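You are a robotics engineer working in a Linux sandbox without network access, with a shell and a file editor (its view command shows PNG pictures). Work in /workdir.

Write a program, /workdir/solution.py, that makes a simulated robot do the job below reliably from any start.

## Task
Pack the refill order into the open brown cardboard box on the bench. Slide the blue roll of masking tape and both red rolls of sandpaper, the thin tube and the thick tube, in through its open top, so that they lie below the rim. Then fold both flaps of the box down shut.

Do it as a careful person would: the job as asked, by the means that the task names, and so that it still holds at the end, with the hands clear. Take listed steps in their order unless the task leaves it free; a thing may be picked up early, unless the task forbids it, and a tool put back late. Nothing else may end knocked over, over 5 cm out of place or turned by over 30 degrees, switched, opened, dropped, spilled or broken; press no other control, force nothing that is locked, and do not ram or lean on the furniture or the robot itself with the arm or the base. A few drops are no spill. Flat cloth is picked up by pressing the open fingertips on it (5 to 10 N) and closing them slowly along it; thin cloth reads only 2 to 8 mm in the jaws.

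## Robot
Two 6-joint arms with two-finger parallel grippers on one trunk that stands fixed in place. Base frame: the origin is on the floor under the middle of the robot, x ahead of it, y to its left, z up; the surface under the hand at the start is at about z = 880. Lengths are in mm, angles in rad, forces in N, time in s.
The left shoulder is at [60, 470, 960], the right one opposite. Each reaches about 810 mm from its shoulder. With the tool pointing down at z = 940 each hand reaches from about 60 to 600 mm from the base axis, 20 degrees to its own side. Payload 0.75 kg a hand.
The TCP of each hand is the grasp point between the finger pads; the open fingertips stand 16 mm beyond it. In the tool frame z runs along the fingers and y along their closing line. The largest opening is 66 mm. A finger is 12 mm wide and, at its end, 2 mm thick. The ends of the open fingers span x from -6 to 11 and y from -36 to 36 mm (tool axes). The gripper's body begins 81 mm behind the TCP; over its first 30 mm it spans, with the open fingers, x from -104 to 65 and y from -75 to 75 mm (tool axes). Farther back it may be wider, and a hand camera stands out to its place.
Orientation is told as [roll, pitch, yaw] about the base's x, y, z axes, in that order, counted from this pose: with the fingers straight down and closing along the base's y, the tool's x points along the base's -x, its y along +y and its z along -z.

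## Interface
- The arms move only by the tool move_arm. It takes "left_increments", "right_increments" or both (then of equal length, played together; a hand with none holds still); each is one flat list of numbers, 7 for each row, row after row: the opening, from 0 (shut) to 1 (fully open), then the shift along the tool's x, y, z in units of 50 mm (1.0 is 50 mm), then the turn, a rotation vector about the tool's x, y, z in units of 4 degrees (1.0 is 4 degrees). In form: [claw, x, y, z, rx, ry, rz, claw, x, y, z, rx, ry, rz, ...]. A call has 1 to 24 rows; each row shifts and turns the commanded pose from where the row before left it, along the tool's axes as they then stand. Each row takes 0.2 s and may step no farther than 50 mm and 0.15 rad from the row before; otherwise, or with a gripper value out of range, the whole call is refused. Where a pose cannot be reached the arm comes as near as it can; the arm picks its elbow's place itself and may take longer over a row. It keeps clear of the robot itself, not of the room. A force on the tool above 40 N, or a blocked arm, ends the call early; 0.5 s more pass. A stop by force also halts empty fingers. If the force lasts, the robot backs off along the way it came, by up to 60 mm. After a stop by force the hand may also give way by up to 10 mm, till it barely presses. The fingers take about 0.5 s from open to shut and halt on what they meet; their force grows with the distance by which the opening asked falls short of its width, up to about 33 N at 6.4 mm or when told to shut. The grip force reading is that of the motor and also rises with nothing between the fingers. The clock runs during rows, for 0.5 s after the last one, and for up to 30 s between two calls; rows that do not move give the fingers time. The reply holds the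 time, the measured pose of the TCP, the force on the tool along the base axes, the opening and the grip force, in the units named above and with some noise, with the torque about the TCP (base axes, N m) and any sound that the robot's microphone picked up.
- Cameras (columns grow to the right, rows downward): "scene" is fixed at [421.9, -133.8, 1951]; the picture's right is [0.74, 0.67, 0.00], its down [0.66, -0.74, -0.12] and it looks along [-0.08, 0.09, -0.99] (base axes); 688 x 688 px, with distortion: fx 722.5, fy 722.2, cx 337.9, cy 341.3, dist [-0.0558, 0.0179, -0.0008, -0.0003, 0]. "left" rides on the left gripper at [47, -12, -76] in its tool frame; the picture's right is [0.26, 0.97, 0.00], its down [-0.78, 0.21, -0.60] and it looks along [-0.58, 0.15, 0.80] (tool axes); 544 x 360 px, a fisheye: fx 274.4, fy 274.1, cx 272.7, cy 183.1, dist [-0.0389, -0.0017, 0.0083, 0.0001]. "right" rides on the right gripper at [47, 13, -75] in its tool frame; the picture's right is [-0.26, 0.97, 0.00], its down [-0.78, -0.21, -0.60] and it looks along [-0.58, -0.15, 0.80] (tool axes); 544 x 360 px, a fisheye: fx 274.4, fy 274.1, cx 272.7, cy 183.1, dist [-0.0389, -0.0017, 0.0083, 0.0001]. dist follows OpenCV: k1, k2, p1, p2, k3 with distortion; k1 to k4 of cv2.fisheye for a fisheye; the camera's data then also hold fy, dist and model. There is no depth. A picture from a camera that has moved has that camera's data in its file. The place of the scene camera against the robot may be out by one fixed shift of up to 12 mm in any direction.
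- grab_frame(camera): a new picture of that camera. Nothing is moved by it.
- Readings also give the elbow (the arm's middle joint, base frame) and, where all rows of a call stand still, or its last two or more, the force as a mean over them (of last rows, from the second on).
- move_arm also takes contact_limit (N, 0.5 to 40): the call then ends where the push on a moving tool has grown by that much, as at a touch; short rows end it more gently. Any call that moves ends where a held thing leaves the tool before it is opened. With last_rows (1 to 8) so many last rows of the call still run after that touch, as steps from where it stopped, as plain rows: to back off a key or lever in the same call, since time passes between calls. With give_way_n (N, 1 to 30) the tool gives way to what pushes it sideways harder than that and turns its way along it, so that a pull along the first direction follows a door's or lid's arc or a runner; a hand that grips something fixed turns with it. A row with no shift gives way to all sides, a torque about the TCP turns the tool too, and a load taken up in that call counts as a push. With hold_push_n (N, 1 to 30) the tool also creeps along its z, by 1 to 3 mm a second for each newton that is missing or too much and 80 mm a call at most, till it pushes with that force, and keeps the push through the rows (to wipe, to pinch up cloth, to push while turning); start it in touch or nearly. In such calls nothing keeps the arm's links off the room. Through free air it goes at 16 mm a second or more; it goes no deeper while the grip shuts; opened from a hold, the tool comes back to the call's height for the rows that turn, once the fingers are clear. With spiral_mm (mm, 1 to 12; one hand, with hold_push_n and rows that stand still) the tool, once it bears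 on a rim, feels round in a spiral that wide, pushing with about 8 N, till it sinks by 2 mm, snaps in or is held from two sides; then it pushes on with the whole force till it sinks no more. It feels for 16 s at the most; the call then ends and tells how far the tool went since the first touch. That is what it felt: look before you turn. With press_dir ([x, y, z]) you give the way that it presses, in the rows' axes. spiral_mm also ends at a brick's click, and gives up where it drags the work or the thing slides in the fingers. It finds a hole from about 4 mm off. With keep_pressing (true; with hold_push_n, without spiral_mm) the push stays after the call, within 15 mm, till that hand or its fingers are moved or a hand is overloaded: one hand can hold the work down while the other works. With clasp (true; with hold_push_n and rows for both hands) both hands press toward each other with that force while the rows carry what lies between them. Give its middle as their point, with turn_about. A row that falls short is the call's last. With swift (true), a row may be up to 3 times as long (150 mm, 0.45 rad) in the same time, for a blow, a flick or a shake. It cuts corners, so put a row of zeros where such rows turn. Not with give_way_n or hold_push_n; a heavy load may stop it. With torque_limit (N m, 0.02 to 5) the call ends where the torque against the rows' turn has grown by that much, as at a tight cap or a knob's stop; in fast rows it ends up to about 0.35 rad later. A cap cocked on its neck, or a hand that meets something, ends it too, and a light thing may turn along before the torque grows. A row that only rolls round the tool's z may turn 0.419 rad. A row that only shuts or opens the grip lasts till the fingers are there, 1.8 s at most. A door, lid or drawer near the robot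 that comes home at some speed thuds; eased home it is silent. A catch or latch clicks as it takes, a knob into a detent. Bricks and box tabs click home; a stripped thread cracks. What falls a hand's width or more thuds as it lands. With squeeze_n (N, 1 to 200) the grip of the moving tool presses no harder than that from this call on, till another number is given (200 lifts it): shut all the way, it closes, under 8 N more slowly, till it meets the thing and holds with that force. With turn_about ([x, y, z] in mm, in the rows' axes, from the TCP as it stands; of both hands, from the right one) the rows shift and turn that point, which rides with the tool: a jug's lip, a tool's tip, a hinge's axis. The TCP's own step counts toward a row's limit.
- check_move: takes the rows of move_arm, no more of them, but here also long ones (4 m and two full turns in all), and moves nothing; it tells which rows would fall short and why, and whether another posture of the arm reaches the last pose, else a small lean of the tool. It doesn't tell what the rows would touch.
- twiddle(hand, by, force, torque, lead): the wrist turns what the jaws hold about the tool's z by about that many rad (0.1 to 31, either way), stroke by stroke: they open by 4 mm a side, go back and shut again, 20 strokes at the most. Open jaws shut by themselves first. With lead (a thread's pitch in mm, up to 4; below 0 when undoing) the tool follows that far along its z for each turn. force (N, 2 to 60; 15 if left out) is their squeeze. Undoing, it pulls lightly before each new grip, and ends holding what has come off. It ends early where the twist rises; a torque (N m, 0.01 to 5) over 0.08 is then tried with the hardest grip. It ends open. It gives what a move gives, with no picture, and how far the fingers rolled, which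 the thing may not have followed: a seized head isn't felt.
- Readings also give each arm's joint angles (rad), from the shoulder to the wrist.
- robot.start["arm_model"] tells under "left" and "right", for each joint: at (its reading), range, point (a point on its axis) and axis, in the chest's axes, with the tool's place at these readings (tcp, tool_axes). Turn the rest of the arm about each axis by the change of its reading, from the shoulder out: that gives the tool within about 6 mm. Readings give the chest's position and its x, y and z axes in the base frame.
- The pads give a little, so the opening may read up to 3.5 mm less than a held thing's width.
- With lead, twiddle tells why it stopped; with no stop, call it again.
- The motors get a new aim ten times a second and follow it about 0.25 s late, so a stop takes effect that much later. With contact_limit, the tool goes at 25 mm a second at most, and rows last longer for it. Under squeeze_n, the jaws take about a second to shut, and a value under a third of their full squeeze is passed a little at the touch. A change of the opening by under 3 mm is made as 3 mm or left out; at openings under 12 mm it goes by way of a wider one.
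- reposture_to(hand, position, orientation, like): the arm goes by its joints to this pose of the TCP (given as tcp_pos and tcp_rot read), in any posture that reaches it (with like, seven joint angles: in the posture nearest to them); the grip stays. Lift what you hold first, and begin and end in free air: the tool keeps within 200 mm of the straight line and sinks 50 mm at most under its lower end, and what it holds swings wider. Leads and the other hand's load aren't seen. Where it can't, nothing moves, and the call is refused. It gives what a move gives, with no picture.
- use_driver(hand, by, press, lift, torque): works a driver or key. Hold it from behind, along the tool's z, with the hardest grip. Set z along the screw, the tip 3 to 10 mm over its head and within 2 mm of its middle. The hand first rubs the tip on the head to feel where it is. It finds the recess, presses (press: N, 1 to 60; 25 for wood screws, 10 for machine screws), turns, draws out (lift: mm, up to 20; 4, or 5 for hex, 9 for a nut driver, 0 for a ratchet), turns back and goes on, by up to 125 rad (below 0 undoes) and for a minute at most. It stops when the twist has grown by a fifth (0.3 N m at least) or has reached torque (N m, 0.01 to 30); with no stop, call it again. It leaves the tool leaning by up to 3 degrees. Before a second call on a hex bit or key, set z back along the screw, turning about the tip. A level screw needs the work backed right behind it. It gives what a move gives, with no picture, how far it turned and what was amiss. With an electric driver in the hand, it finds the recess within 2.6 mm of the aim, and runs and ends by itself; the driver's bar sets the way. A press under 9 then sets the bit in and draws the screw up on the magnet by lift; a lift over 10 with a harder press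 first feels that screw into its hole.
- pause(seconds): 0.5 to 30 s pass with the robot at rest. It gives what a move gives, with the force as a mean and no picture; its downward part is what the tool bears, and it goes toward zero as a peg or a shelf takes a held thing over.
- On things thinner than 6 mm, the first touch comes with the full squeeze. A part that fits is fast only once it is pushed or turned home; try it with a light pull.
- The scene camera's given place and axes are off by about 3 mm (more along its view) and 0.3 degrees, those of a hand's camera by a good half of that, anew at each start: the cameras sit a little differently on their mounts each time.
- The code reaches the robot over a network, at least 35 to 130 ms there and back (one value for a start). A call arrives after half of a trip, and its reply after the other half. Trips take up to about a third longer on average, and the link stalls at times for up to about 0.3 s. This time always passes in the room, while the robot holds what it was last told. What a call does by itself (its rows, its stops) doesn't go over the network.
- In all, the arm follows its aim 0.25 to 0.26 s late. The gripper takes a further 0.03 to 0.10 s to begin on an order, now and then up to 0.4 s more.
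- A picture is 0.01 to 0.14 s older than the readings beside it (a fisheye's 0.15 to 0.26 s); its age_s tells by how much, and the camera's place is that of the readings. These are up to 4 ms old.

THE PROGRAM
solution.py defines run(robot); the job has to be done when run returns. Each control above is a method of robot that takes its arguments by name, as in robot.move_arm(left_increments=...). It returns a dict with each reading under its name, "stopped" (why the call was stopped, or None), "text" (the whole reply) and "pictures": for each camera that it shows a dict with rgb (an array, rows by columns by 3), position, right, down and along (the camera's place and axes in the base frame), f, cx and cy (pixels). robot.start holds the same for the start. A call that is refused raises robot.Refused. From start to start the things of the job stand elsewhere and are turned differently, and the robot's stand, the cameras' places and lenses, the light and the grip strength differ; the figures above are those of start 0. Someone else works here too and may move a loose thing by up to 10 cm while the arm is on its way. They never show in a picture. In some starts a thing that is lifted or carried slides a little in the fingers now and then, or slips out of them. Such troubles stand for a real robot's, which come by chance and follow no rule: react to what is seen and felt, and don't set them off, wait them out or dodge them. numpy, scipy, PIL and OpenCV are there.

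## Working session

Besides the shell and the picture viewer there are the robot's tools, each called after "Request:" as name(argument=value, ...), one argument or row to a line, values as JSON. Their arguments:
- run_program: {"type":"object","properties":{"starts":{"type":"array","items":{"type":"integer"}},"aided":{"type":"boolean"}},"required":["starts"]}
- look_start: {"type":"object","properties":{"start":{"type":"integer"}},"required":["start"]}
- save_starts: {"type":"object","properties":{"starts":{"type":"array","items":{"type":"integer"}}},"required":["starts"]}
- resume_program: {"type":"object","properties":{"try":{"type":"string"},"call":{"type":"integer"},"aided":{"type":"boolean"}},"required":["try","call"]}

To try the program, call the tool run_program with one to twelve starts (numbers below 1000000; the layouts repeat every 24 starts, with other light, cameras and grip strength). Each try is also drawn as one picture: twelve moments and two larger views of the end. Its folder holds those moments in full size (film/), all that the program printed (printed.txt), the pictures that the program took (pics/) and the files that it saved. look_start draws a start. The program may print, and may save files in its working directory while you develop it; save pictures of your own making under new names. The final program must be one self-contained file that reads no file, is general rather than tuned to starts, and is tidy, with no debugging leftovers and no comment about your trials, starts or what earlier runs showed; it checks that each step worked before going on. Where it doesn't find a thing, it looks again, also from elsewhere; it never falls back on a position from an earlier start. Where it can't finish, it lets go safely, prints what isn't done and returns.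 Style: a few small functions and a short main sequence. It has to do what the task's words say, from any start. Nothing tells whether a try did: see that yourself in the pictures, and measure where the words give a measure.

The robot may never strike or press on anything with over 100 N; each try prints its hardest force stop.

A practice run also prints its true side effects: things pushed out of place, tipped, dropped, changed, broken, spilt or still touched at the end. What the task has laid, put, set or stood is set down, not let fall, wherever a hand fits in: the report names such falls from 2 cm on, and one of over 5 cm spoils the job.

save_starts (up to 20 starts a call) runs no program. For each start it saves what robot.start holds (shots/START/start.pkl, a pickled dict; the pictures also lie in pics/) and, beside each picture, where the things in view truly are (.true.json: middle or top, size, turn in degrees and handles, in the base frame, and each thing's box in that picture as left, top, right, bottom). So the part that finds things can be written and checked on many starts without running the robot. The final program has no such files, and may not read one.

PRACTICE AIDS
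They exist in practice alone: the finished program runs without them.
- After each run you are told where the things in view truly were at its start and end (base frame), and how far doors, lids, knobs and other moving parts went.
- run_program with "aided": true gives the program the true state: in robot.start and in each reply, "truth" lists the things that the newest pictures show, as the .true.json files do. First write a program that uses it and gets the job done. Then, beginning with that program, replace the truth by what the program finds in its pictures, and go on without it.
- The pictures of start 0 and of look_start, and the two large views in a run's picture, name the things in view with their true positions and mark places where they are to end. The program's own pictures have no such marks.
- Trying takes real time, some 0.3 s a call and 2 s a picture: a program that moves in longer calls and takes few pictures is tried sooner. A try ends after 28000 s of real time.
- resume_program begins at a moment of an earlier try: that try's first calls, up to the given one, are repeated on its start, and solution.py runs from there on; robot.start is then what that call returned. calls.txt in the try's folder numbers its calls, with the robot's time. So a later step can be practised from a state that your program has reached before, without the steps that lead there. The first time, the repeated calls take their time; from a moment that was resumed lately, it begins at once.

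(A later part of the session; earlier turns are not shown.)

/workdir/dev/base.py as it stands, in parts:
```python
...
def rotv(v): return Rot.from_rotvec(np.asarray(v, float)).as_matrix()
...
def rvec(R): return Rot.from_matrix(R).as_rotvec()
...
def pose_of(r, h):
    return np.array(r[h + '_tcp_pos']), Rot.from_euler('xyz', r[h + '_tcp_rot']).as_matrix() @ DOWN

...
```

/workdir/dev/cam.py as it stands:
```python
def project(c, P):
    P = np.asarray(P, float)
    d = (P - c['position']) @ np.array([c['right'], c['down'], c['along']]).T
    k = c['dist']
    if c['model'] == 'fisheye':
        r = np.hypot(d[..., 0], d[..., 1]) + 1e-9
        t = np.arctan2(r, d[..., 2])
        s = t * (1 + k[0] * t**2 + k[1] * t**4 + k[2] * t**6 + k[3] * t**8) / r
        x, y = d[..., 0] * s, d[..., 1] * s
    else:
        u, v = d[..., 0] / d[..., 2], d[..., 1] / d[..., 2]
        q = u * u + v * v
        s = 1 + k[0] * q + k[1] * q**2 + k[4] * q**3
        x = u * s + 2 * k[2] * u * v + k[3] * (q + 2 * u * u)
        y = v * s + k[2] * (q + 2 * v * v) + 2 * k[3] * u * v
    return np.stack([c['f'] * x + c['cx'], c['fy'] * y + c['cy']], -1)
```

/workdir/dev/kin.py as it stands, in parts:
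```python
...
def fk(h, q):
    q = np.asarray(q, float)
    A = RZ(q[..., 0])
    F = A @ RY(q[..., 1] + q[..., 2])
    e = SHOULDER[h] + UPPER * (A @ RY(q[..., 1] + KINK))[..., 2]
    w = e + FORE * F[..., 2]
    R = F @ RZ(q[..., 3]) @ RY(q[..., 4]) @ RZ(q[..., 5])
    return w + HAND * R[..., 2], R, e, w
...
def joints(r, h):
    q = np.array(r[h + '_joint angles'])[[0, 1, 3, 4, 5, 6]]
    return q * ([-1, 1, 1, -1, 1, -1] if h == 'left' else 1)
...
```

View /workdir/dev/z.png

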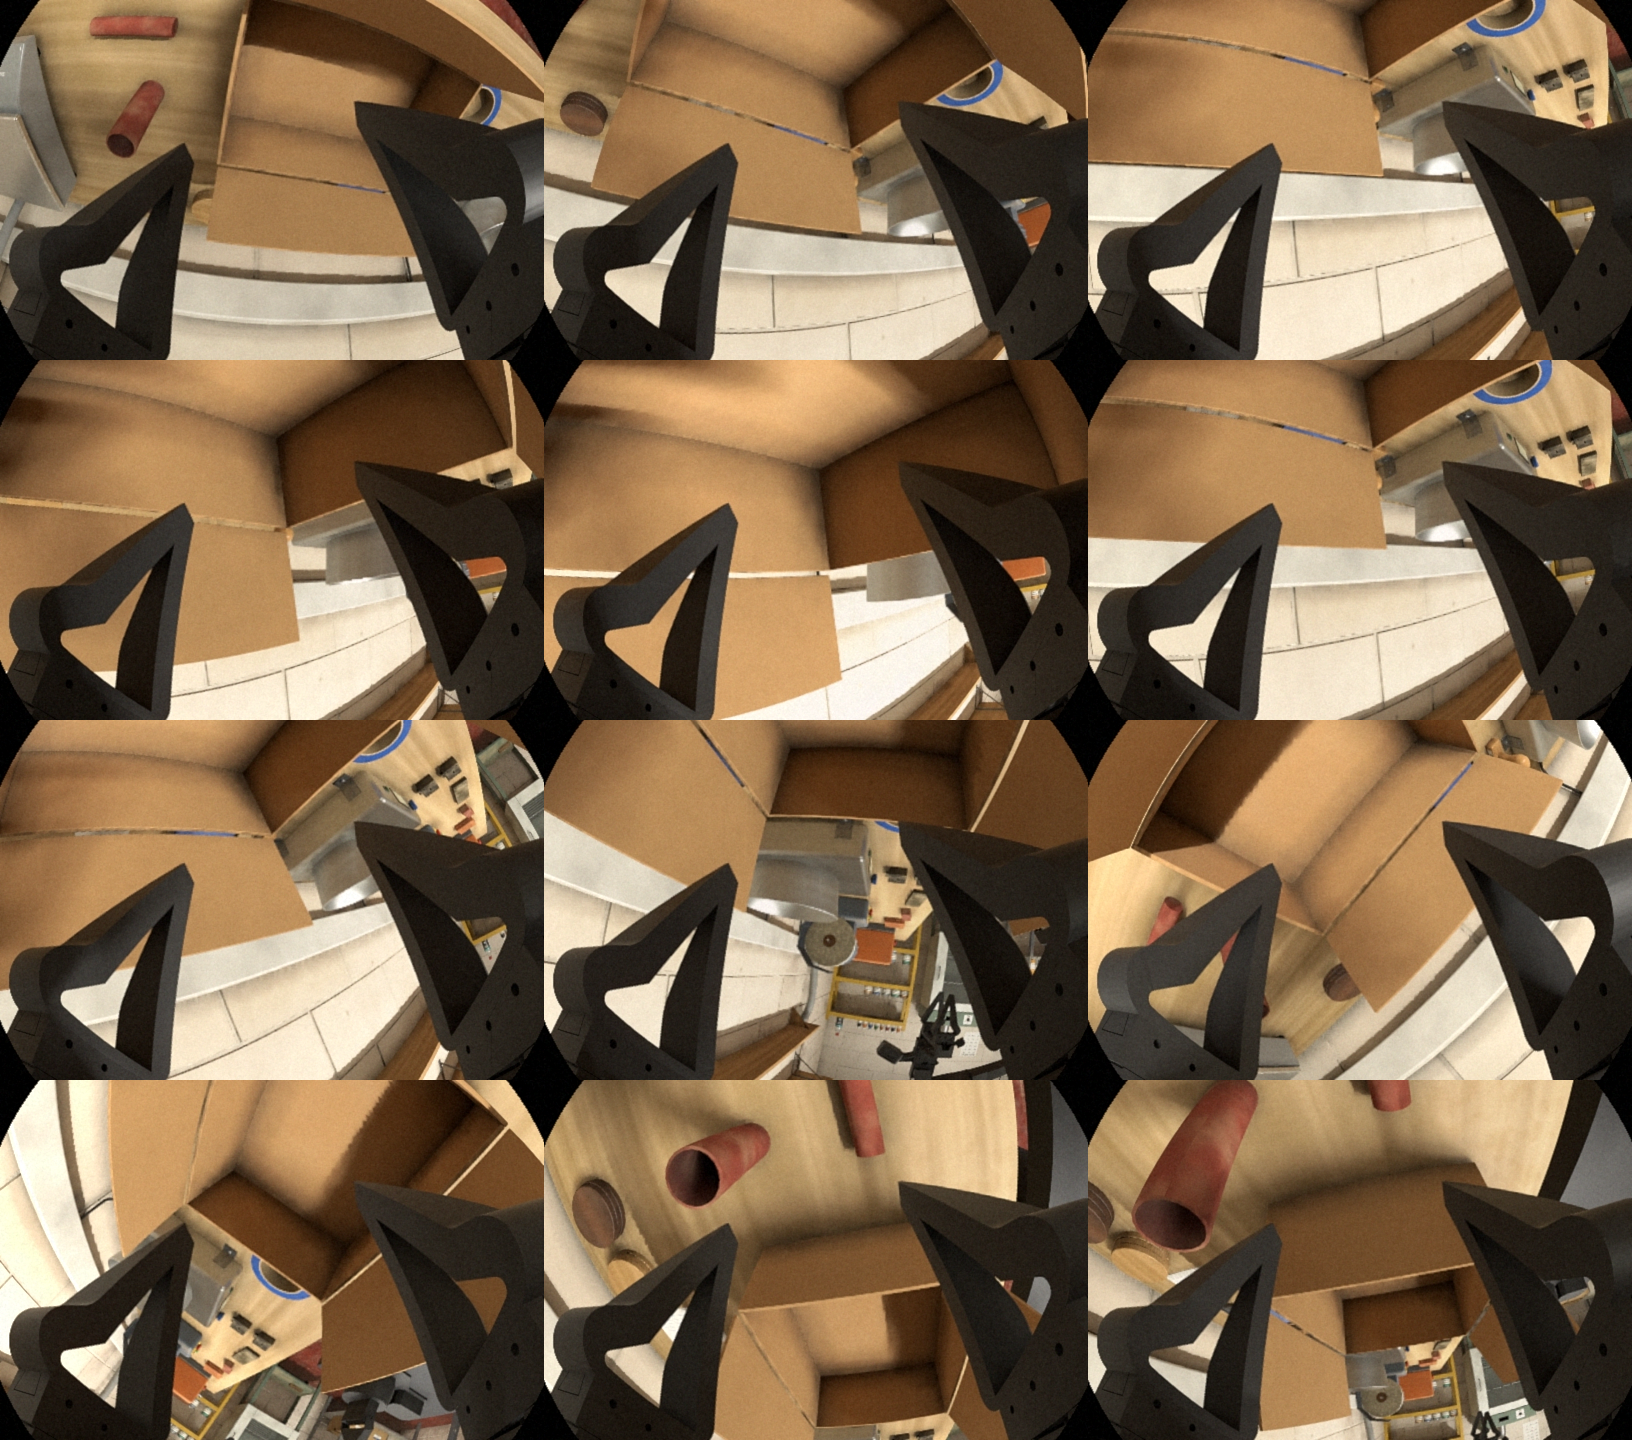

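```bash
cd /workdir; cat > dev/fit.py <<'EOF'
HX, HY, HZ, WALL, FLAP = 100., 130., 100., 4., 100.
def flap_frame(side, angle):
    a = np.radians(angle)
    return np.array([side * (HX + 1), 0, HZ + 2]), np.array([[-side * np.cos(a), 0, np.sin(a)], [0, 1, 0], [side * np.sin(a), 0, np.cos(a)]]).T
def box_slabs(angles):
    I, O = np.eye(3), np.zeros(3)
    S = [(O, I, [-HX, -HY, 0], [HX, HY, WALL]), (O, I, [-HX, -HY, 0], [WALL - HX, HY, HZ]), (O, I, [HX - WALL, -HY, 0], [HX, HY, HZ]),
         (O, I, [-HX, -HY, 0], [HX, WALL - HY, HZ]), (O, I, [-HX, HY - WALL, 0], [HX, HY, HZ])]
    return S + [(*flap_frame(s, a), [0, -HY, -1.5], [FLAP, HY, 1.5]) for s, a in zip((-1, 1), angles)]
def box_edges(angles, step=8):
    E = []
    for inset, z0 in ((0, 0), (WALL, WALL)):
        C = np.array([[1, 1], [1, -1], [-1, -1], [-1, 1]]) * [HX - inset, HY - inset]
        for a, b in zip(C, np.roll(C, 1, 0)):
            E += [([*a, z0], [*b, z0]), ([*a, HZ], [*b, HZ]), ([*a, z0], [*a, HZ])]
    for s, ang in zip((-1, 1), angles):
        o, A = flap_frame(s, ang)
        C = o + np.array([[0, -HY, 0], [FLAP, -HY, 0], [FLAP, HY, 0], [0, HY, 0]]) @ A.T
        E += list(zip(C, C[1:]))
    P, T = [], []
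    for a, b in np.array(E, float):
        L = np.linalg.norm(b - a); n = int(L / step)
        P.append(a + (b - a) * ((np.arange(n) + .5) / n)[:, None]); T.append(np.tile((b - a) / L, (n, 1)))
    return np.vstack(P), np.vstack(T)
def hidden(P, eye, slabs, skin=2.5):
    D = eye - P; L = np.linalg.norm(D, axis=-1); D = D / L[..., None]
    out = np.zeros(P.shape[:-1], bool)
    for o, A, lo, hi in slabs:
        p, d = (P - o) @ A, D @ A
        d = np.where(np.abs(d) < 1e-9, 1e-9, d)
        t0, t1 = (np.array(lo) + .3 - p) / d, (np.array(hi) - .3 - p) / d
        a, b = np.minimum(t0, t1).max(-1), np.maximum(t0, t1).min(-1)
        out |= (b > a) & (a > 0) & (a < L)
    return out
def edge_field(rgb, blur, valid=None):
    im = cv2.GaussianBlur(np.log(rgb.astype(np.float32) + 12), (0, 0), 1.0)
    gx, gy = cv2.Sobel(im, -1, 1, 0) / 8, cv2.Sobel(im, -1, 0, 1) / 8
    xx, xy, yy = (gx * gx).mean(-1), (gx * gy).mean(-1), (gy * gy).mean(-1)
    m = np.sqrt(xx + yy)
    peak = cv2.dilate(m, np.ones((5, 5)))
    w = 1 / (peak**2 + 0.02**2)
    if valid is not None: w = w * valid
    F = np.dstack([(xx - yy) * w, 2 * xy * w])
    return [cv2.GaussianBlur(F, (0, 0), b) * np.sqrt(1 + b * b) for b in blur]
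def edge_score(field, uv, duv):
    f = cv2.remap(field, uv[..., 0].astype(np.float32), uv[..., 1].astype(np.float32), cv2.INTER_LINEAR)
    n = (duv**2).sum(-1) + 1e-9
    return (f[..., 0] * (duv[..., 1]**2 - duv[..., 0]**2) - 2 * f[..., 1] * duv[..., 0] * duv[..., 1]) / n
def fit_hand(c, box, angles, tcp, seed=0):
    rng = np.random.default_rng(seed)
    P, T = box_edges(angles)
    vis = ~hidden(P, c['position'] - box, box_slabs(angles))
    P, T = P[vis] + box, T[vis]
    g = cv2.GaussianBlur(c['rgb'].astype(np.float32), (0, 0), 1.5)
    dark = (g.max(-1) - g.min(-1) < 14) & (g.max(-1) < 80)
    valid = 1 - cv2.dilate(dark.astype(np.float32), np.ones((7, 7)))
    blur = [6, 4, 4, 2.5, 2.5, 1.5, 1.5, 1, 1, .7, .7, .7]
    F = edge_field(c['rgb'], blur, valid)
    sd = np.array([8, 8, 8, .04, .04, .04])
    X = rng.normal(size=(3000, 6)) * sd
    uv = project(c, P); h, w = valid.shape
    near = (np.abs(uv - [w / 2, h / 2]) < [w / 2 + 30, h / 2 + 30]).all(1); P, T = P[near], T[near]
    duv = project(c, P + T) - project(c, P)
    wt = np.minimum(np.linalg.norm(duv, axis=1) * 8 / 10, 1.5)
    for f, b in zip(F, blur):
        R = Rot.from_rotvec(X[:, 3:]).as_matrix()
        uv = project(c, (P - tcp - X[:, None, :3]) @ R + tcp)
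        s = edge_score(f, uv, duv) @ wt - 0.3 * ((X / sd)**2).sum(1)
        o = np.argsort(-s)[:40]; E = X[o]
        X = np.vstack([E, np.repeat(E, 15, 0) + rng.multivariate_normal(np.zeros(6), 0.5 * np.cov(E.T) + np.diag((sd * b / 25)**2), 600)])
    x = E[0]
    return x, s[o[0]], wt.sum(), project(c, (P - tcp - x[:3]) @ rotv(x[3:]) + tcp)
EOF
cat > dev/t3.py <<'EOF'
import sys
for f in 'base kin cam fit'.split(): exec(open(f'dev/{f}.py').read())
L=pickle.load(open(sys.argv[1]+'/log.pkl','rb'))
box=np.array([t for t in L[0][1]['truth'] if t['name']=='packing box'][0]['centre']); box[2]=880
ims=[];D=[]
for t,r in L:
    if 'right_tcp_pos' in r: last=r
    if t=='look cal':
        h,c=list(r['pictures'].items())[0]; p,R=pose_of(last,h)
        x,s,n,uv=fit_hand(c,box,(115,88),p)
        print(h[0],np.degrees(joints(last,h)).round(),'dp',x[:3].round(1),'dr',np.degrees(x[3:]).round(1),'tool',np.degrees(R.T@x[3:]).round(1),'s %.0f/%.0f'%(s,n))
        D.append((h,joints(last,h),x,s,last[h+'_ft_force']))
        im=c['rgb'][:,:,::-1].copy()
        for u in uv: cv2.circle(im,(int(round(u[0])),int(round(u[1]))),1,(0,255,0),-1)
        ims.append(im)
pickle.dump(D,open(sys.argv[1]+'/cal.pkl','wb'))
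ims=ims[0:13:2][:6]+ims[13::2][:6]
cv2.imwrite('dev/z.png',np.vstack([np.hstack(ims[i:i+3]) for i in range(0,12,3)]))
EOF
time python3 dev/t3.py runs/004_start0
```

```text
r [ 49.  38.  16.  -3. 116.  18.] dp [-7.6  7.6  0.8] dr [-1.6 -4.7 -2. ] tool [ 4.1 -3.3  1.2] s 95/227
r [50. 32. 40. -0. 80.  1.] dp [-4.8  6.1  0.9] dr [-1.  -5.   0.1] tool [ 3.9 -2.5 -2.2] s 87/248
r [50. 33. 43.  0. 62.  0.] dp [-8.5  2.1  3.8] dr [-0.4 -3.1  1.9] tool [ 0.7 -1.7 -3.2] s 64/191
r [50. 33. 60.  0. 48.  0.] dp [-8.5 11.7  5.9] dr [-1.5 -4.8  1.5] tool [ 2.6 -1.9 -4.2] s 92/260
r [50. 33. 69.  0. 37.  0.] dp [-10.1  13.5   4. ] dr [-1.8 -4.6  2.6] tool [ 1.7 -1.6 -5. ] s 85/234
r [50. 33. 45.  0. 61.  0.] dp [-12.2   5.1   2.6] dr [-1.1 -3.9  2. ] tool [ 1.4 -1.6 -3.9] s 69/197
r [43. 32. 48. 21. 62. -5.] dp [-7.2 -0.8 -2.1] dr [-1.1 -3.4  2.2] tool [ 1.  -0.5 -4. ] s 71/218
r [ 43.  32.  48.  22.  62. -55.] dp [-2.7 12.8 -4.2] dr [-2.6 -3.4  0.4] tool [ 2.   2.4 -3.1] s 72/178
r [48. 29. 45.  2. 78. 78.] dp [-4.8  8.3  0.5] dr [-2.2 -5.3  0.2] tool [-0.8 -4.9 -2.8] s 100/247
r [ 48.  28.  45.   1.  78. -82.] dp [-6.5  7.1  1.5] dr [-1.5 -4.7 -0.7] tool [ 2.6  3.9 -1.6] s 91/257
r [ 32.  29.  49.   1. 102. -58.] dp [0.5 5.4 1.1] dr [-3.2 -4.   0.4] tool [ 4.   3.3 -0.4] s 86/238
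r [ 21.  18.  78.  29.  75. -74.] dp [-2.7  2.4 -6.5] dr [-4.9 -2.4  1.7] tool [ 1.3  4.9 -2.5] s 75/207
r [  8.  14.  92.  62.  76. -99.] dp [-11.2   5.7 -17.7] dr [-5.2 -1.6  2.2] tool [-1.   5.2 -2.4] s 61/156
l [-46.  34.  21.   3. 116. -14.] dp [1.1 4.9 1.6] dr [-0.1 -1.5 -2.7] tool [-0.2 -1.4  2.8] s 96/223
l [-48.  23.  55.  -1.  75.   2.] dp [-2.2 -0.8  0.7] dr [ 0.6 -2.5 -2.1] tool [-1.1 -1.2  3. ] s 98/253
l [-47.  24.  58.  -2.  56.   3.] dp [-5.7 -5.2 -0.2] dr [ 1.8 -3.3 -0.9] tool [-2.2 -0.8  3.1] s 73/196
l [-47.  25.  71.  -3.  43.   4.] dp [ 0.4 -1.1  6.1] dr [ 0.8 -2.6 -2.4] tool [-0.3 -1.1  3.4] s 96/247
l [-47.  27.  79.  -3.  33.   5.] dp [1.5 8.3 6.3] dr [ 1.1 -2.1 -2. ] tool [-0.4 -0.5  3. ] s 82/234
l [-47.  27.  59.  -2.  55.   4.] dp [-5.9 -4.4 -4.2] dr [ 1.  -3.7 -0.7] tool [-2.3 -1.6  2.7] s 78/227
l [-40.  25.  59. -24.  59.  11.] dp [-3.6  1.6  1.2] dr [ 0.7 -3.3 -2. ] tool [-0.8 -0.8  3.8] s 70/223
l [-40.  25.  60. -24.  59.  61.] dp [ 1.  -3.5 -0.3] dr [ 0.2 -3.3 -1.7] tool [-1.4 -0.3  3.5] s 78/182
l [-45.  21.  59.  -2.  73. -75.] dp [-1.8 -1.1  1. ] dr [ 0.4 -3.1 -3.5] tool [ 1.6 -1.   4.3] s 103/250
l [-45.  21.  58.  -2.  73.  85.] dp [ 3.2 -0.9 -1.7] dr [-0.4 -1.6 -2.7] tool [-1.2 -0.6  2.8] s 97/267
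l [-29.  21.  60.   0.  98.  62.] dp [ 1.5 -4.6  3.1] dr [-0.6 -2.3 -3.8] tool [-2.3 -0.6  3.8] s 93/235
l [-17.  16.  82. -29.  76.  78.] dp [1.7 0.6 0.8] dr [ 1.3 -2.1 -2.8] tool [-0.5  1.3  3.4] s 82/208
l [ -3.  14.  93. -60.  80. 102.] dp [-2.3  0.7 -4.1] dr [ 1.4 -3.7 -1. ] tool [-1.1  1.4  3.7] s 70/157
real	0m11.128s
user	0m12.255s
sys	0m1.490s
```

View /workdir/dev/z.png

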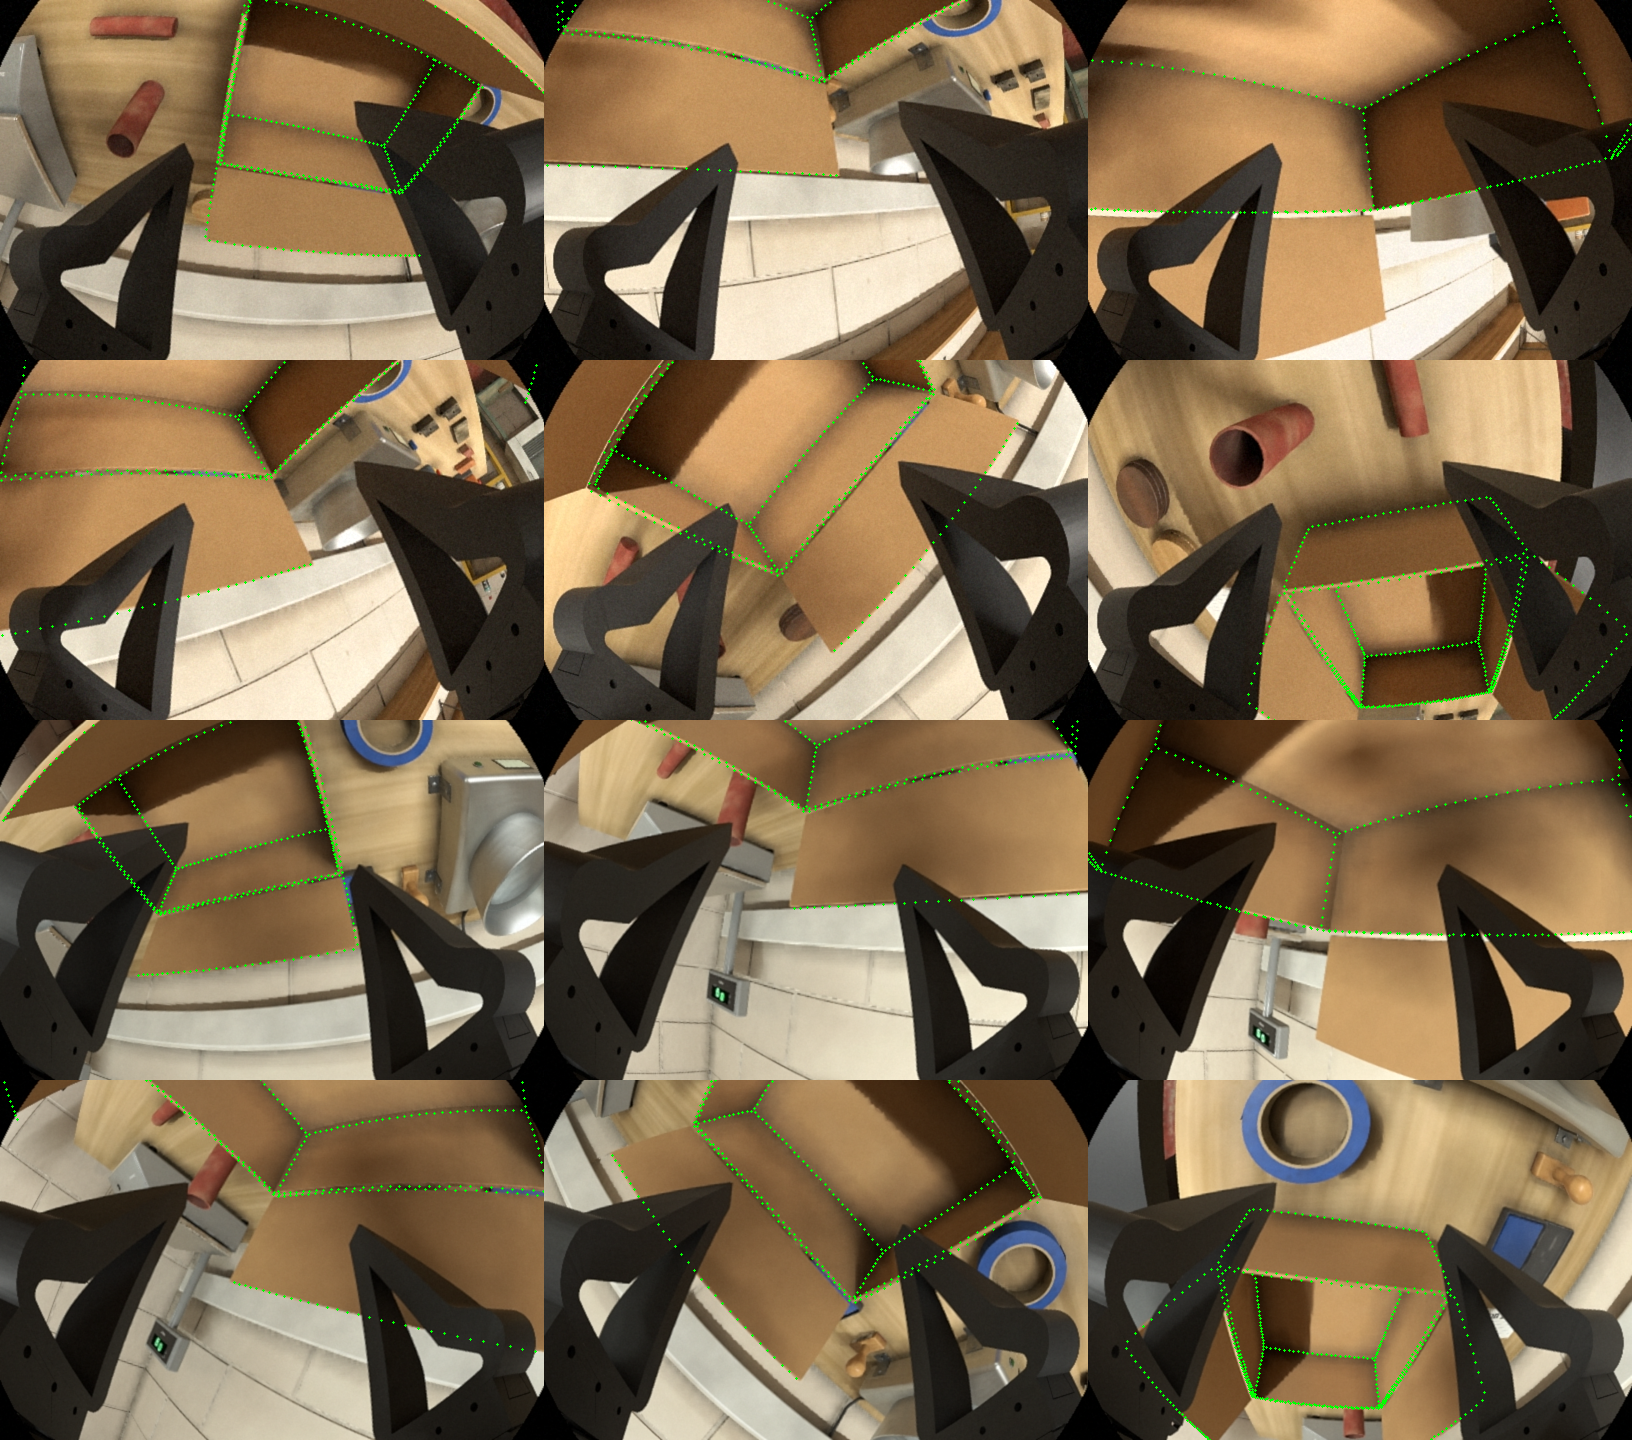

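```bash
cd /workdir; cat > dev/t4.py <<'EOF'
import sys
for f in 'base kin cam fit'.split(): exec(open(f'dev/{f}.py').read())
from scipy.optimize import minimize
L=pickle.load(open('runs/004_start0/log.pkl','rb'))
D=pickle.load(open('runs/004_start0/cal.pkl','rb'))
box=np.array([470,20,880.])
V=[];k=0
for t,r in L:
    if 'right_tcp_pos' in r: last=r
    if t=='look cal':
        h,c=list(r['pictures'].items())[0]; V.append((c,pose_of(last,h)[0],D[k][2])); k+=1
def moved(c,tcp,x):
    R=rotv(x[3:]); c=dict(c); c['position']=R@(c['position']-tcp)+tcp+x[:3]
    for a in('right','down','along'): c[a]=R@c[a]
    return c
def rect(c,o,u,v,us,vs,res=6):
    U,W=np.meshgrid(np.arange(*us,1/res),np.arange(*vs,1/res))
    uv=project(c,box+o+U[...,None]*np.array(u)+W[...,None]*np.array(v)).astype(np.float32)
    im=cv2.remap(c['rgb'][:,:,::-1],uv[...,0],uv[...,1],cv2.INTER_CUBIC); ov=im.copy()
    for a in range(us[0],us[1],10): x=int((a-us[0])*res); cv2.line(ov,(x,0),(x,2000),(0,255,0),1); cv2.putText(im,str(a),(x,10),0,.35,(255,0,0),1)
    for a in range(vs[0],vs[1],10): y=int((a-vs[0])*res); cv2.line(ov,(0,y),(2000,y),(0,255,0),1); cv2.putText(im,str(a),(0,y),0,.35,(255,0,0),1)
    return cv2.addWeighted(im,.8,ov,.2,0)
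o=[]
for i in (1,14): 
    c=moved(*V[i]); o.append(rect(c,np.array([0,0,100]),(1,0,0),(0,1,0),(50,110),(-150,-90) if i==1 else (90,150)))
for i,ys in ((3,(90,150)),(16,(-150,-90))):
    c=moved(*V[i]); o.append(rect(c,np.array([98,0,0]),(0,1,0),(0,0,1),ys,(70,130)))
o2=[]
for i,ys in ((1,(90,150)),(1,(-150,-90)),(14,(90,150)),(14,(-150,-90))):
    c=moved(*V[i]); o2.append(rect(c,np.array([96.5,0,0]),(0,1,0),(0,0,1),ys,(160,220)))
cv2.imwrite('dev/z.png',np.vstack([np.hstack(o),np.hstack(o2)]))
for h in('right','left'):
    S=[d for d in D if d[0]==h]
    def jac(q):
        p,R=fk(h,q)[:2]; J=np.zeros((6,6))
        for j in range(6):
            p1,R1=fk(h,q+1e-4*np.eye(6)[j])[:2]; J[:,j]=np.r_[p1-p,rvec(R1@R.T)]/1e-4
        return J
    w=np.array([1,1,1,200,200,200])
    A=np.vstack([jac(d[1])*w[:,None] for d in S[:12]]); y=np.hstack([d[2]*w for d in S[:12]])
    dq=np.linalg.lstsq(A,y)[0]; print(h,np.degrees(dq).round(2))
    for d in S:
        e=d[2]-jac(d[1])@dq; print('  ',e[:3].round(1),np.degrees(e[3:]).round(1))
EOF
python3 dev/t4.py
```

```text
right [ 2.38 -0.68  1.06 -4.89 -1.85  0.75]
   [-5.8  1.  -1.8] [-0.2 -0.8 -0.8]
   [-0.5 -0.7 -2.1] [ 0.6 -0.8 -0.1]
   [-0.8 -6.5 -0.2] [1.1 1.1 1.3]
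   [1.5 1.8 2.1] [ 0.1 -0.5 -0.5]
   [2.1 2.4 0.1] [-0.1 -0.3 -0.2]
   [-4.3 -3.6 -1.4] [0.5 0.4 1.2]
   [ 0.1 -8.8 -0.2] [1.2 0.3 1.8]
   [ 4.6  4.8 -2.2] [-0.3  0.3  0.1]
   [-0.8  1.7 -1.9] [-0.4 -1.1 -0.1]
   [-2.6  0.6 -1.1] [ 0.3 -0.5 -1. ]
   [0.2 0.8 0.9] [ 0.  -0.2 -0.2]
   [ 1.8 -0.8  1.1] [-0.7  0.2  0.3]
   [-0.4 -2.1 -2.1] [-0.1 -1.1  0.4]
left [-0.36 -0.76  1.23  0.79 -1.57  2.77]
   [-0.1  7.  -0. ] [-0.2  0.  -0. ]
   [-1.9  0.2 -1. ] [ 0.1 -0.2  0.5]
   [-4.5 -4.3 -2.7] [ 0.9 -0.6  1.4]
   [ 2.2 -0.4  3.7] [-0.1  0.1  0.1]
   [3.8 9.  3.6] [0.2 0.6 0.6]
   [-4.7 -3.4 -6.6] [ 0.2 -1.   1.7]
   [-3.2  1.8  0. ] [ 0.2 -0.3 -0.4]
   [ 1.4 -3.2 -1.4] [-0.3 -0.4 -0.1]
   [-1.6 -0.3 -0.5] [-0.2 -0.8 -0.9]
   [ 3.4 -0.  -3.2] [-1.   0.7 -0.1]
   [ 0.9 -4.   3.2] [-0.8 -0.9 -0.8]
   [2.4 0.4 2.4] [ 0.7  0.3 -0.6]
   [-0.6  1.1 -0.1] [ 0.3 -1.  -0.3]
```

View /workdir/dev/z.png

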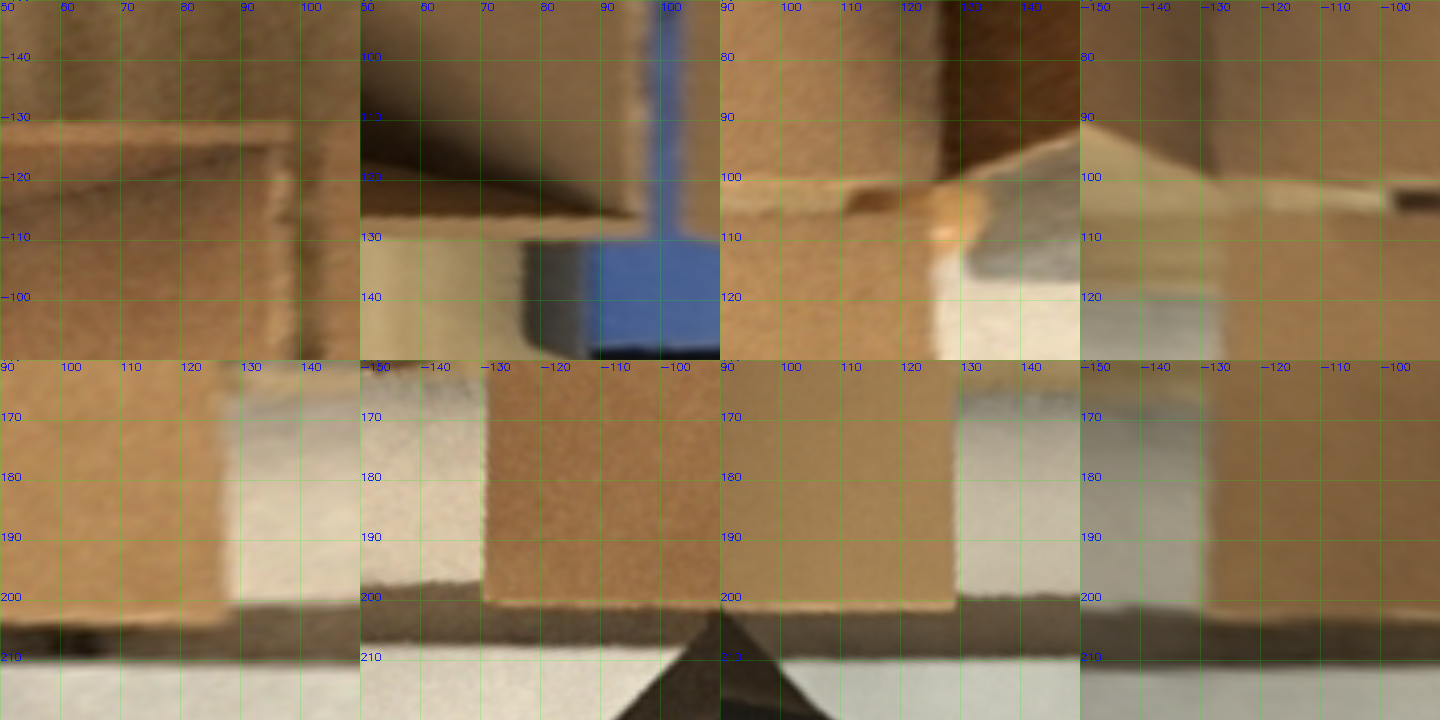

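```bash
cd /workdir; cat > dev/truth.py <<'EOF'
import json
def load(i):
    s=pickle.load(open(f'/workdir/shots/{i}/start.pkl','rb')); th={}
    for c in ['scene','left','right']:
        for t in json.load(open(f'/workdir/shots/{i}/pics/000_{c}.true.json'))['things']:
            n=t['name']
            if n=='sanding sleeve': n=['thin','thick'][int(t['size'][0])//33]
            th.setdefault(n,t)
    f=th['packing box front flap']['pivot']
    th['box']=np.array([f[0]+101,f[1],880.])
    return s,th
EOF
cat > dev/t5.py <<'EOF'
for f in 'base kin cam truth'.split(): exec(open(f'dev/{f}.py').read())
S=[load(i) for i in range(40)]
def ortho(c,b,z,xs,ys):
    X,Y=np.meshgrid(np.arange(*xs),np.arange(*ys),indexing='ij')
    uv=project(c,np.dstack([X+b[0],Y+b[1],np.full(X.shape,880.+z)])).astype(np.float32)
    return cv2.remap(c['rgb'][:,:,::-1].astype(np.float32),uv[...,0],uv[...,1],cv2.INTER_LINEAR,borderValue=(np.nan,)*3)
rows=[]
for ys in ((240,600),(-720,-360)):
    row=[]
    for z in (60,80,100,120,150,180):
        im=np.nan_to_num(np.nanmedian([ortho(s['pictures']['scene'],t['box'],z,(-60,360),ys) for s,t in S],0)).astype(np.uint8)
        im=cv2.resize(im,None,fx=.7,fy=.7,interpolation=cv2.INTER_AREA); cv2.putText(im,str(z),(5,20),0,.7,(0,0,255),2); row.append(im)
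    rows.append(np.hstack(row))
big=np.nan_to_num(np.nanmedian([ortho(s['pictures']['scene'],t['box'],0,(-220,420),(-900,900)) for s,t in S],0)).astype(np.uint8)
for y in range(-800,900,100): cv2.putText(big,str(y),(y+900,14),0,.5,(0,255,0),1); cv2.line(big,(y+900,0),(y+900,30),(0,255,0))
for x in range(-200,420,100): cv2.putText(big,str(x),(0,x+220),0,.5,(0,255,0),1); cv2.line(big,(0,x+220),(60,x+220),(0,255,0))
w=rows[0].shape[1]
cv2.imwrite('dev/z.png',np.vstack(rows+[cv2.resize(big,(w,int(640*w/1800)))]))
EOF
python3 dev/t5.py 2>/dev/null
```

```text
(no output)
```

View /workdir/dev/z.png

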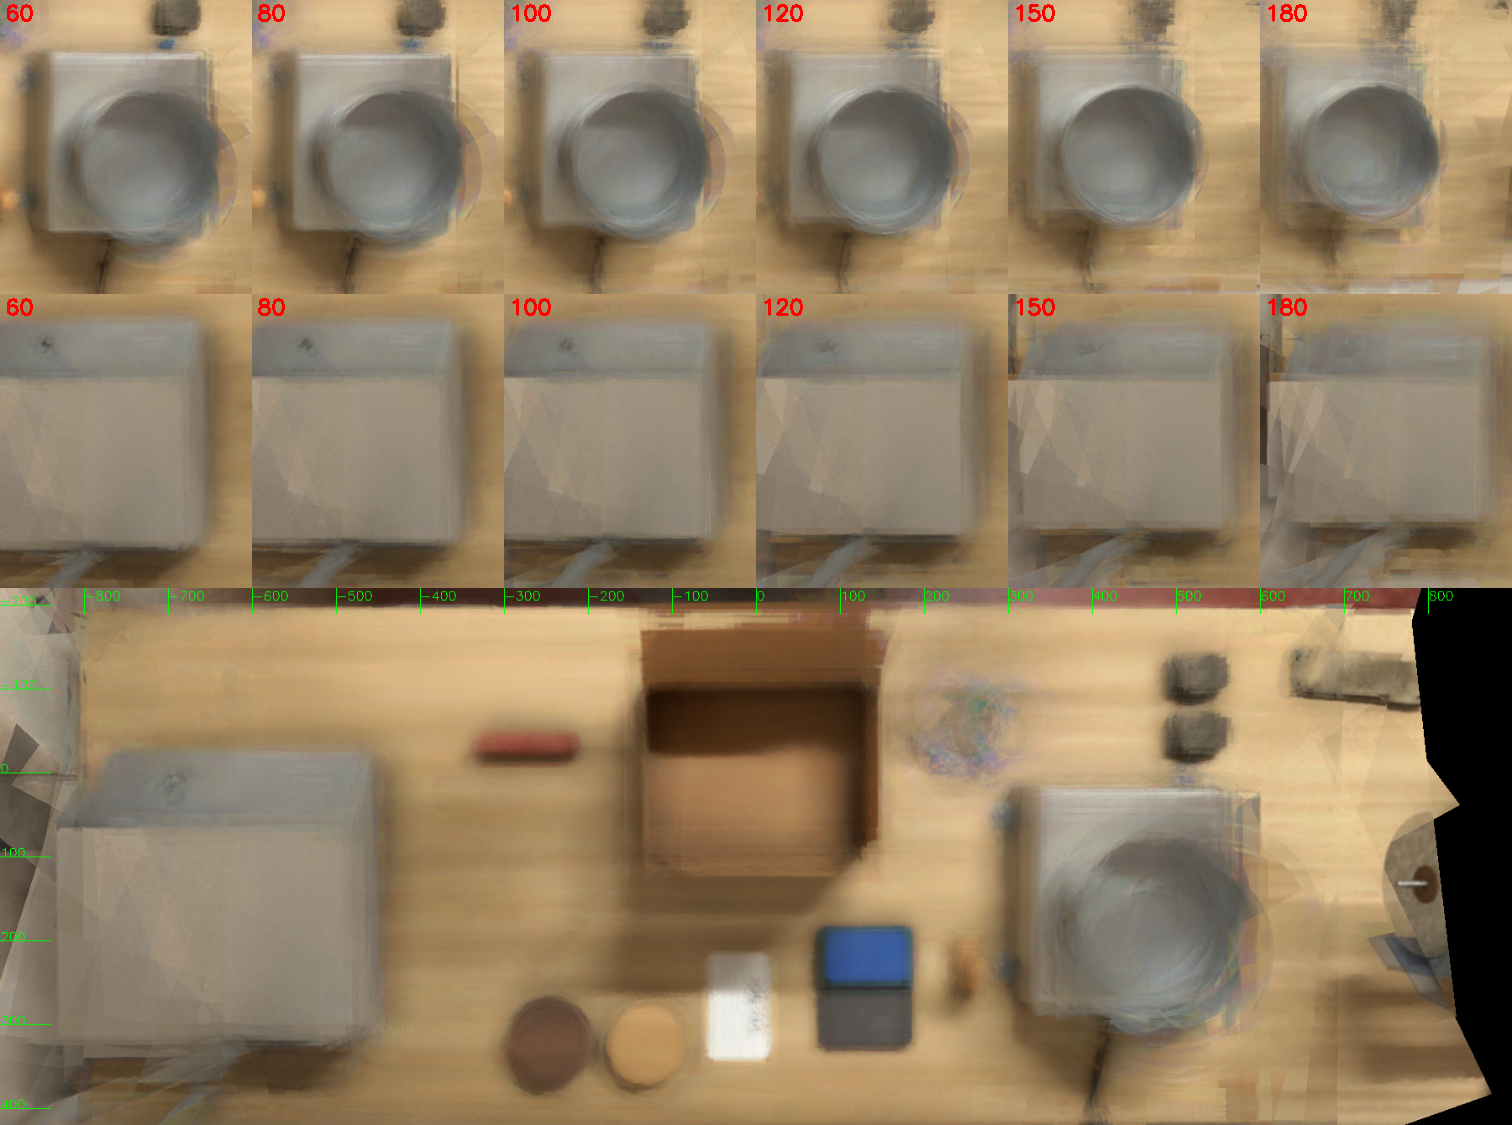

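```bash
cd /workdir; cat > dev/t6.py <<'EOF'
for f in 'base kin cam truth'.split(): exec(open(f'dev/{f}.py').read())
S=[load(i) for i in range(40)]
rng=np.random.default_rng(0)
out={}
for s,t in S:
    c=s['pictures']['scene']; b=t['box']
    im=cv2.GaussianBlur(c['rgb'].astype(np.float32),(0,0),1)+4
    F=np.dstack([np.log(im[...,0]/im[...,1]),np.log(im[...,1]/im[...,2]),np.log(im[...,1])])
    def samp(P):
        uv=project(c,P).round().astype(int); ok=((uv>=0)&(uv<688)).all(1); uv=uv[ok]; return F[uv[:,1],uv[:,0]]
    def patch(o,d): return samp(b+o+rng.uniform(-1,1,(400,3))*d)
    wood=np.median(patch([0,-300,0],[150,80,0]),0)
    out.setdefault('woodabs',[]).append(wood)
    def top(n,d,key,frac):
        v=samp(np.array(t[n]['centre'])+rng.uniform(-1,1,(1500,3))*d); return v[np.argsort(-key(v))[:int(len(v)*frac)]]
    for n,v in dict(wood=patch([-100,-300,0],[50,80,0]),woodsh=patch([170,-40,0],[20,60,0]),walnut=patch([318,-242,26],[20,20,0]),floor=patch([40,0,4],[30,80,0]),boxdark=patch([-70,0,4],[10,80,0]),scale=patch([150,-520,100],[50,40,0]),bath=patch([40,400,70],[10,50,0]),
        thin=top('thin',[25,40,0],lambda v:v[:,0],.35),thick=top('thick',[25,25,50],lambda v:v[:,0],.4),tape=top('masking tape',[56,56,0],lambda v:-v[:,0],.25)).items():
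        if len(v)>20: out.setdefault(n,[]).append(np.median(v,0)-wood)
for n,v in out.items():
    v=np.array(v); print(n.ljust(8),'min',v.min(0).round(2),'med',np.median(v,0).round(2),'max',v.max(0).round(2))
ims=[]
L=pickle.load(open('runs/004_start0/log.pkl','rb'))
H=[list(r['pictures'].values())[0] for t,r in L if t=='look cal']
def vis(c):
    im=cv2.GaussianBlur(c['rgb'].astype(np.float32),(0,0),.8)+8
    a,b=np.log(im[...,0]/im[...,1]),np.log(im[...,1]/im[...,2])
    return np.hstack([c['rgb'][:,:,::-1],cv2.applyColorMap(np.clip((a-0.8*b)*255/1.2+128,0,255).astype(np.uint8),cv2.COLORMAP_TURBO)])
A=np.vstack([vis(H[i]) for i in (10,11,8)])
B=np.vstack([cv2.resize(vis(S[i][0]['pictures']['scene']),(1080,540)) for i in (2,14)])
cv2.imwrite('dev/z.png',cv2.resize(np.hstack([A,B]),None,fx=.75,fy=.75,interpolation=cv2.INTER_AREA))
EOF
python3 dev/t6.py
```

```text
woodabs  min [0.13 0.26 4.72] med [0.19 0.33 4.96] max [0.29 0.43 5.28]
wood     min [-0.11 -0.06  0.11] med [-0.02 -0.03  0.21] max [-0.01 -0.    0.43]
woodsh   min [ 0.05  0.05 -0.77] med [ 0.08  0.09 -0.58] max [ 0.1   0.11 -0.09]
walnut   min [ 0.08 -0.06 -0.74] med [ 0.15 -0.04 -0.6 ] max [ 0.17  0.12 -0.17]
floor    min [ 0.07  0.03 -0.35] med [ 0.1   0.06 -0.17] max [0.14 0.11 0.18]
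boxdark  min [ 0.15  0.15 -1.49] med [ 0.3   0.37 -1.22] max [ 0.32  0.45 -0.65]
bath     min [-0.19 -0.3  -0.09] med [-0.14 -0.26  0.13] max [-0.12 -0.23  0.49]
thin     min [ 0.43 -0.12 -0.91] med [ 0.45 -0.1  -0.67] max [ 0.48 -0.06 -0.52]
thick    min [ 0.34 -0.12 -2.66] med [ 0.4  -0.1  -1.13] max [ 0.5   0.04 -0.63]
tape     min [-0.57 -0.85 -0.48] med [-0.46 -0.75 -0.25] max [-0.34 -0.63  0.11]
scale    min [-0.12 -0.23 -0.22] med [-0.1  -0.2  -0.06] max [-0.09 -0.18  0.23]
```

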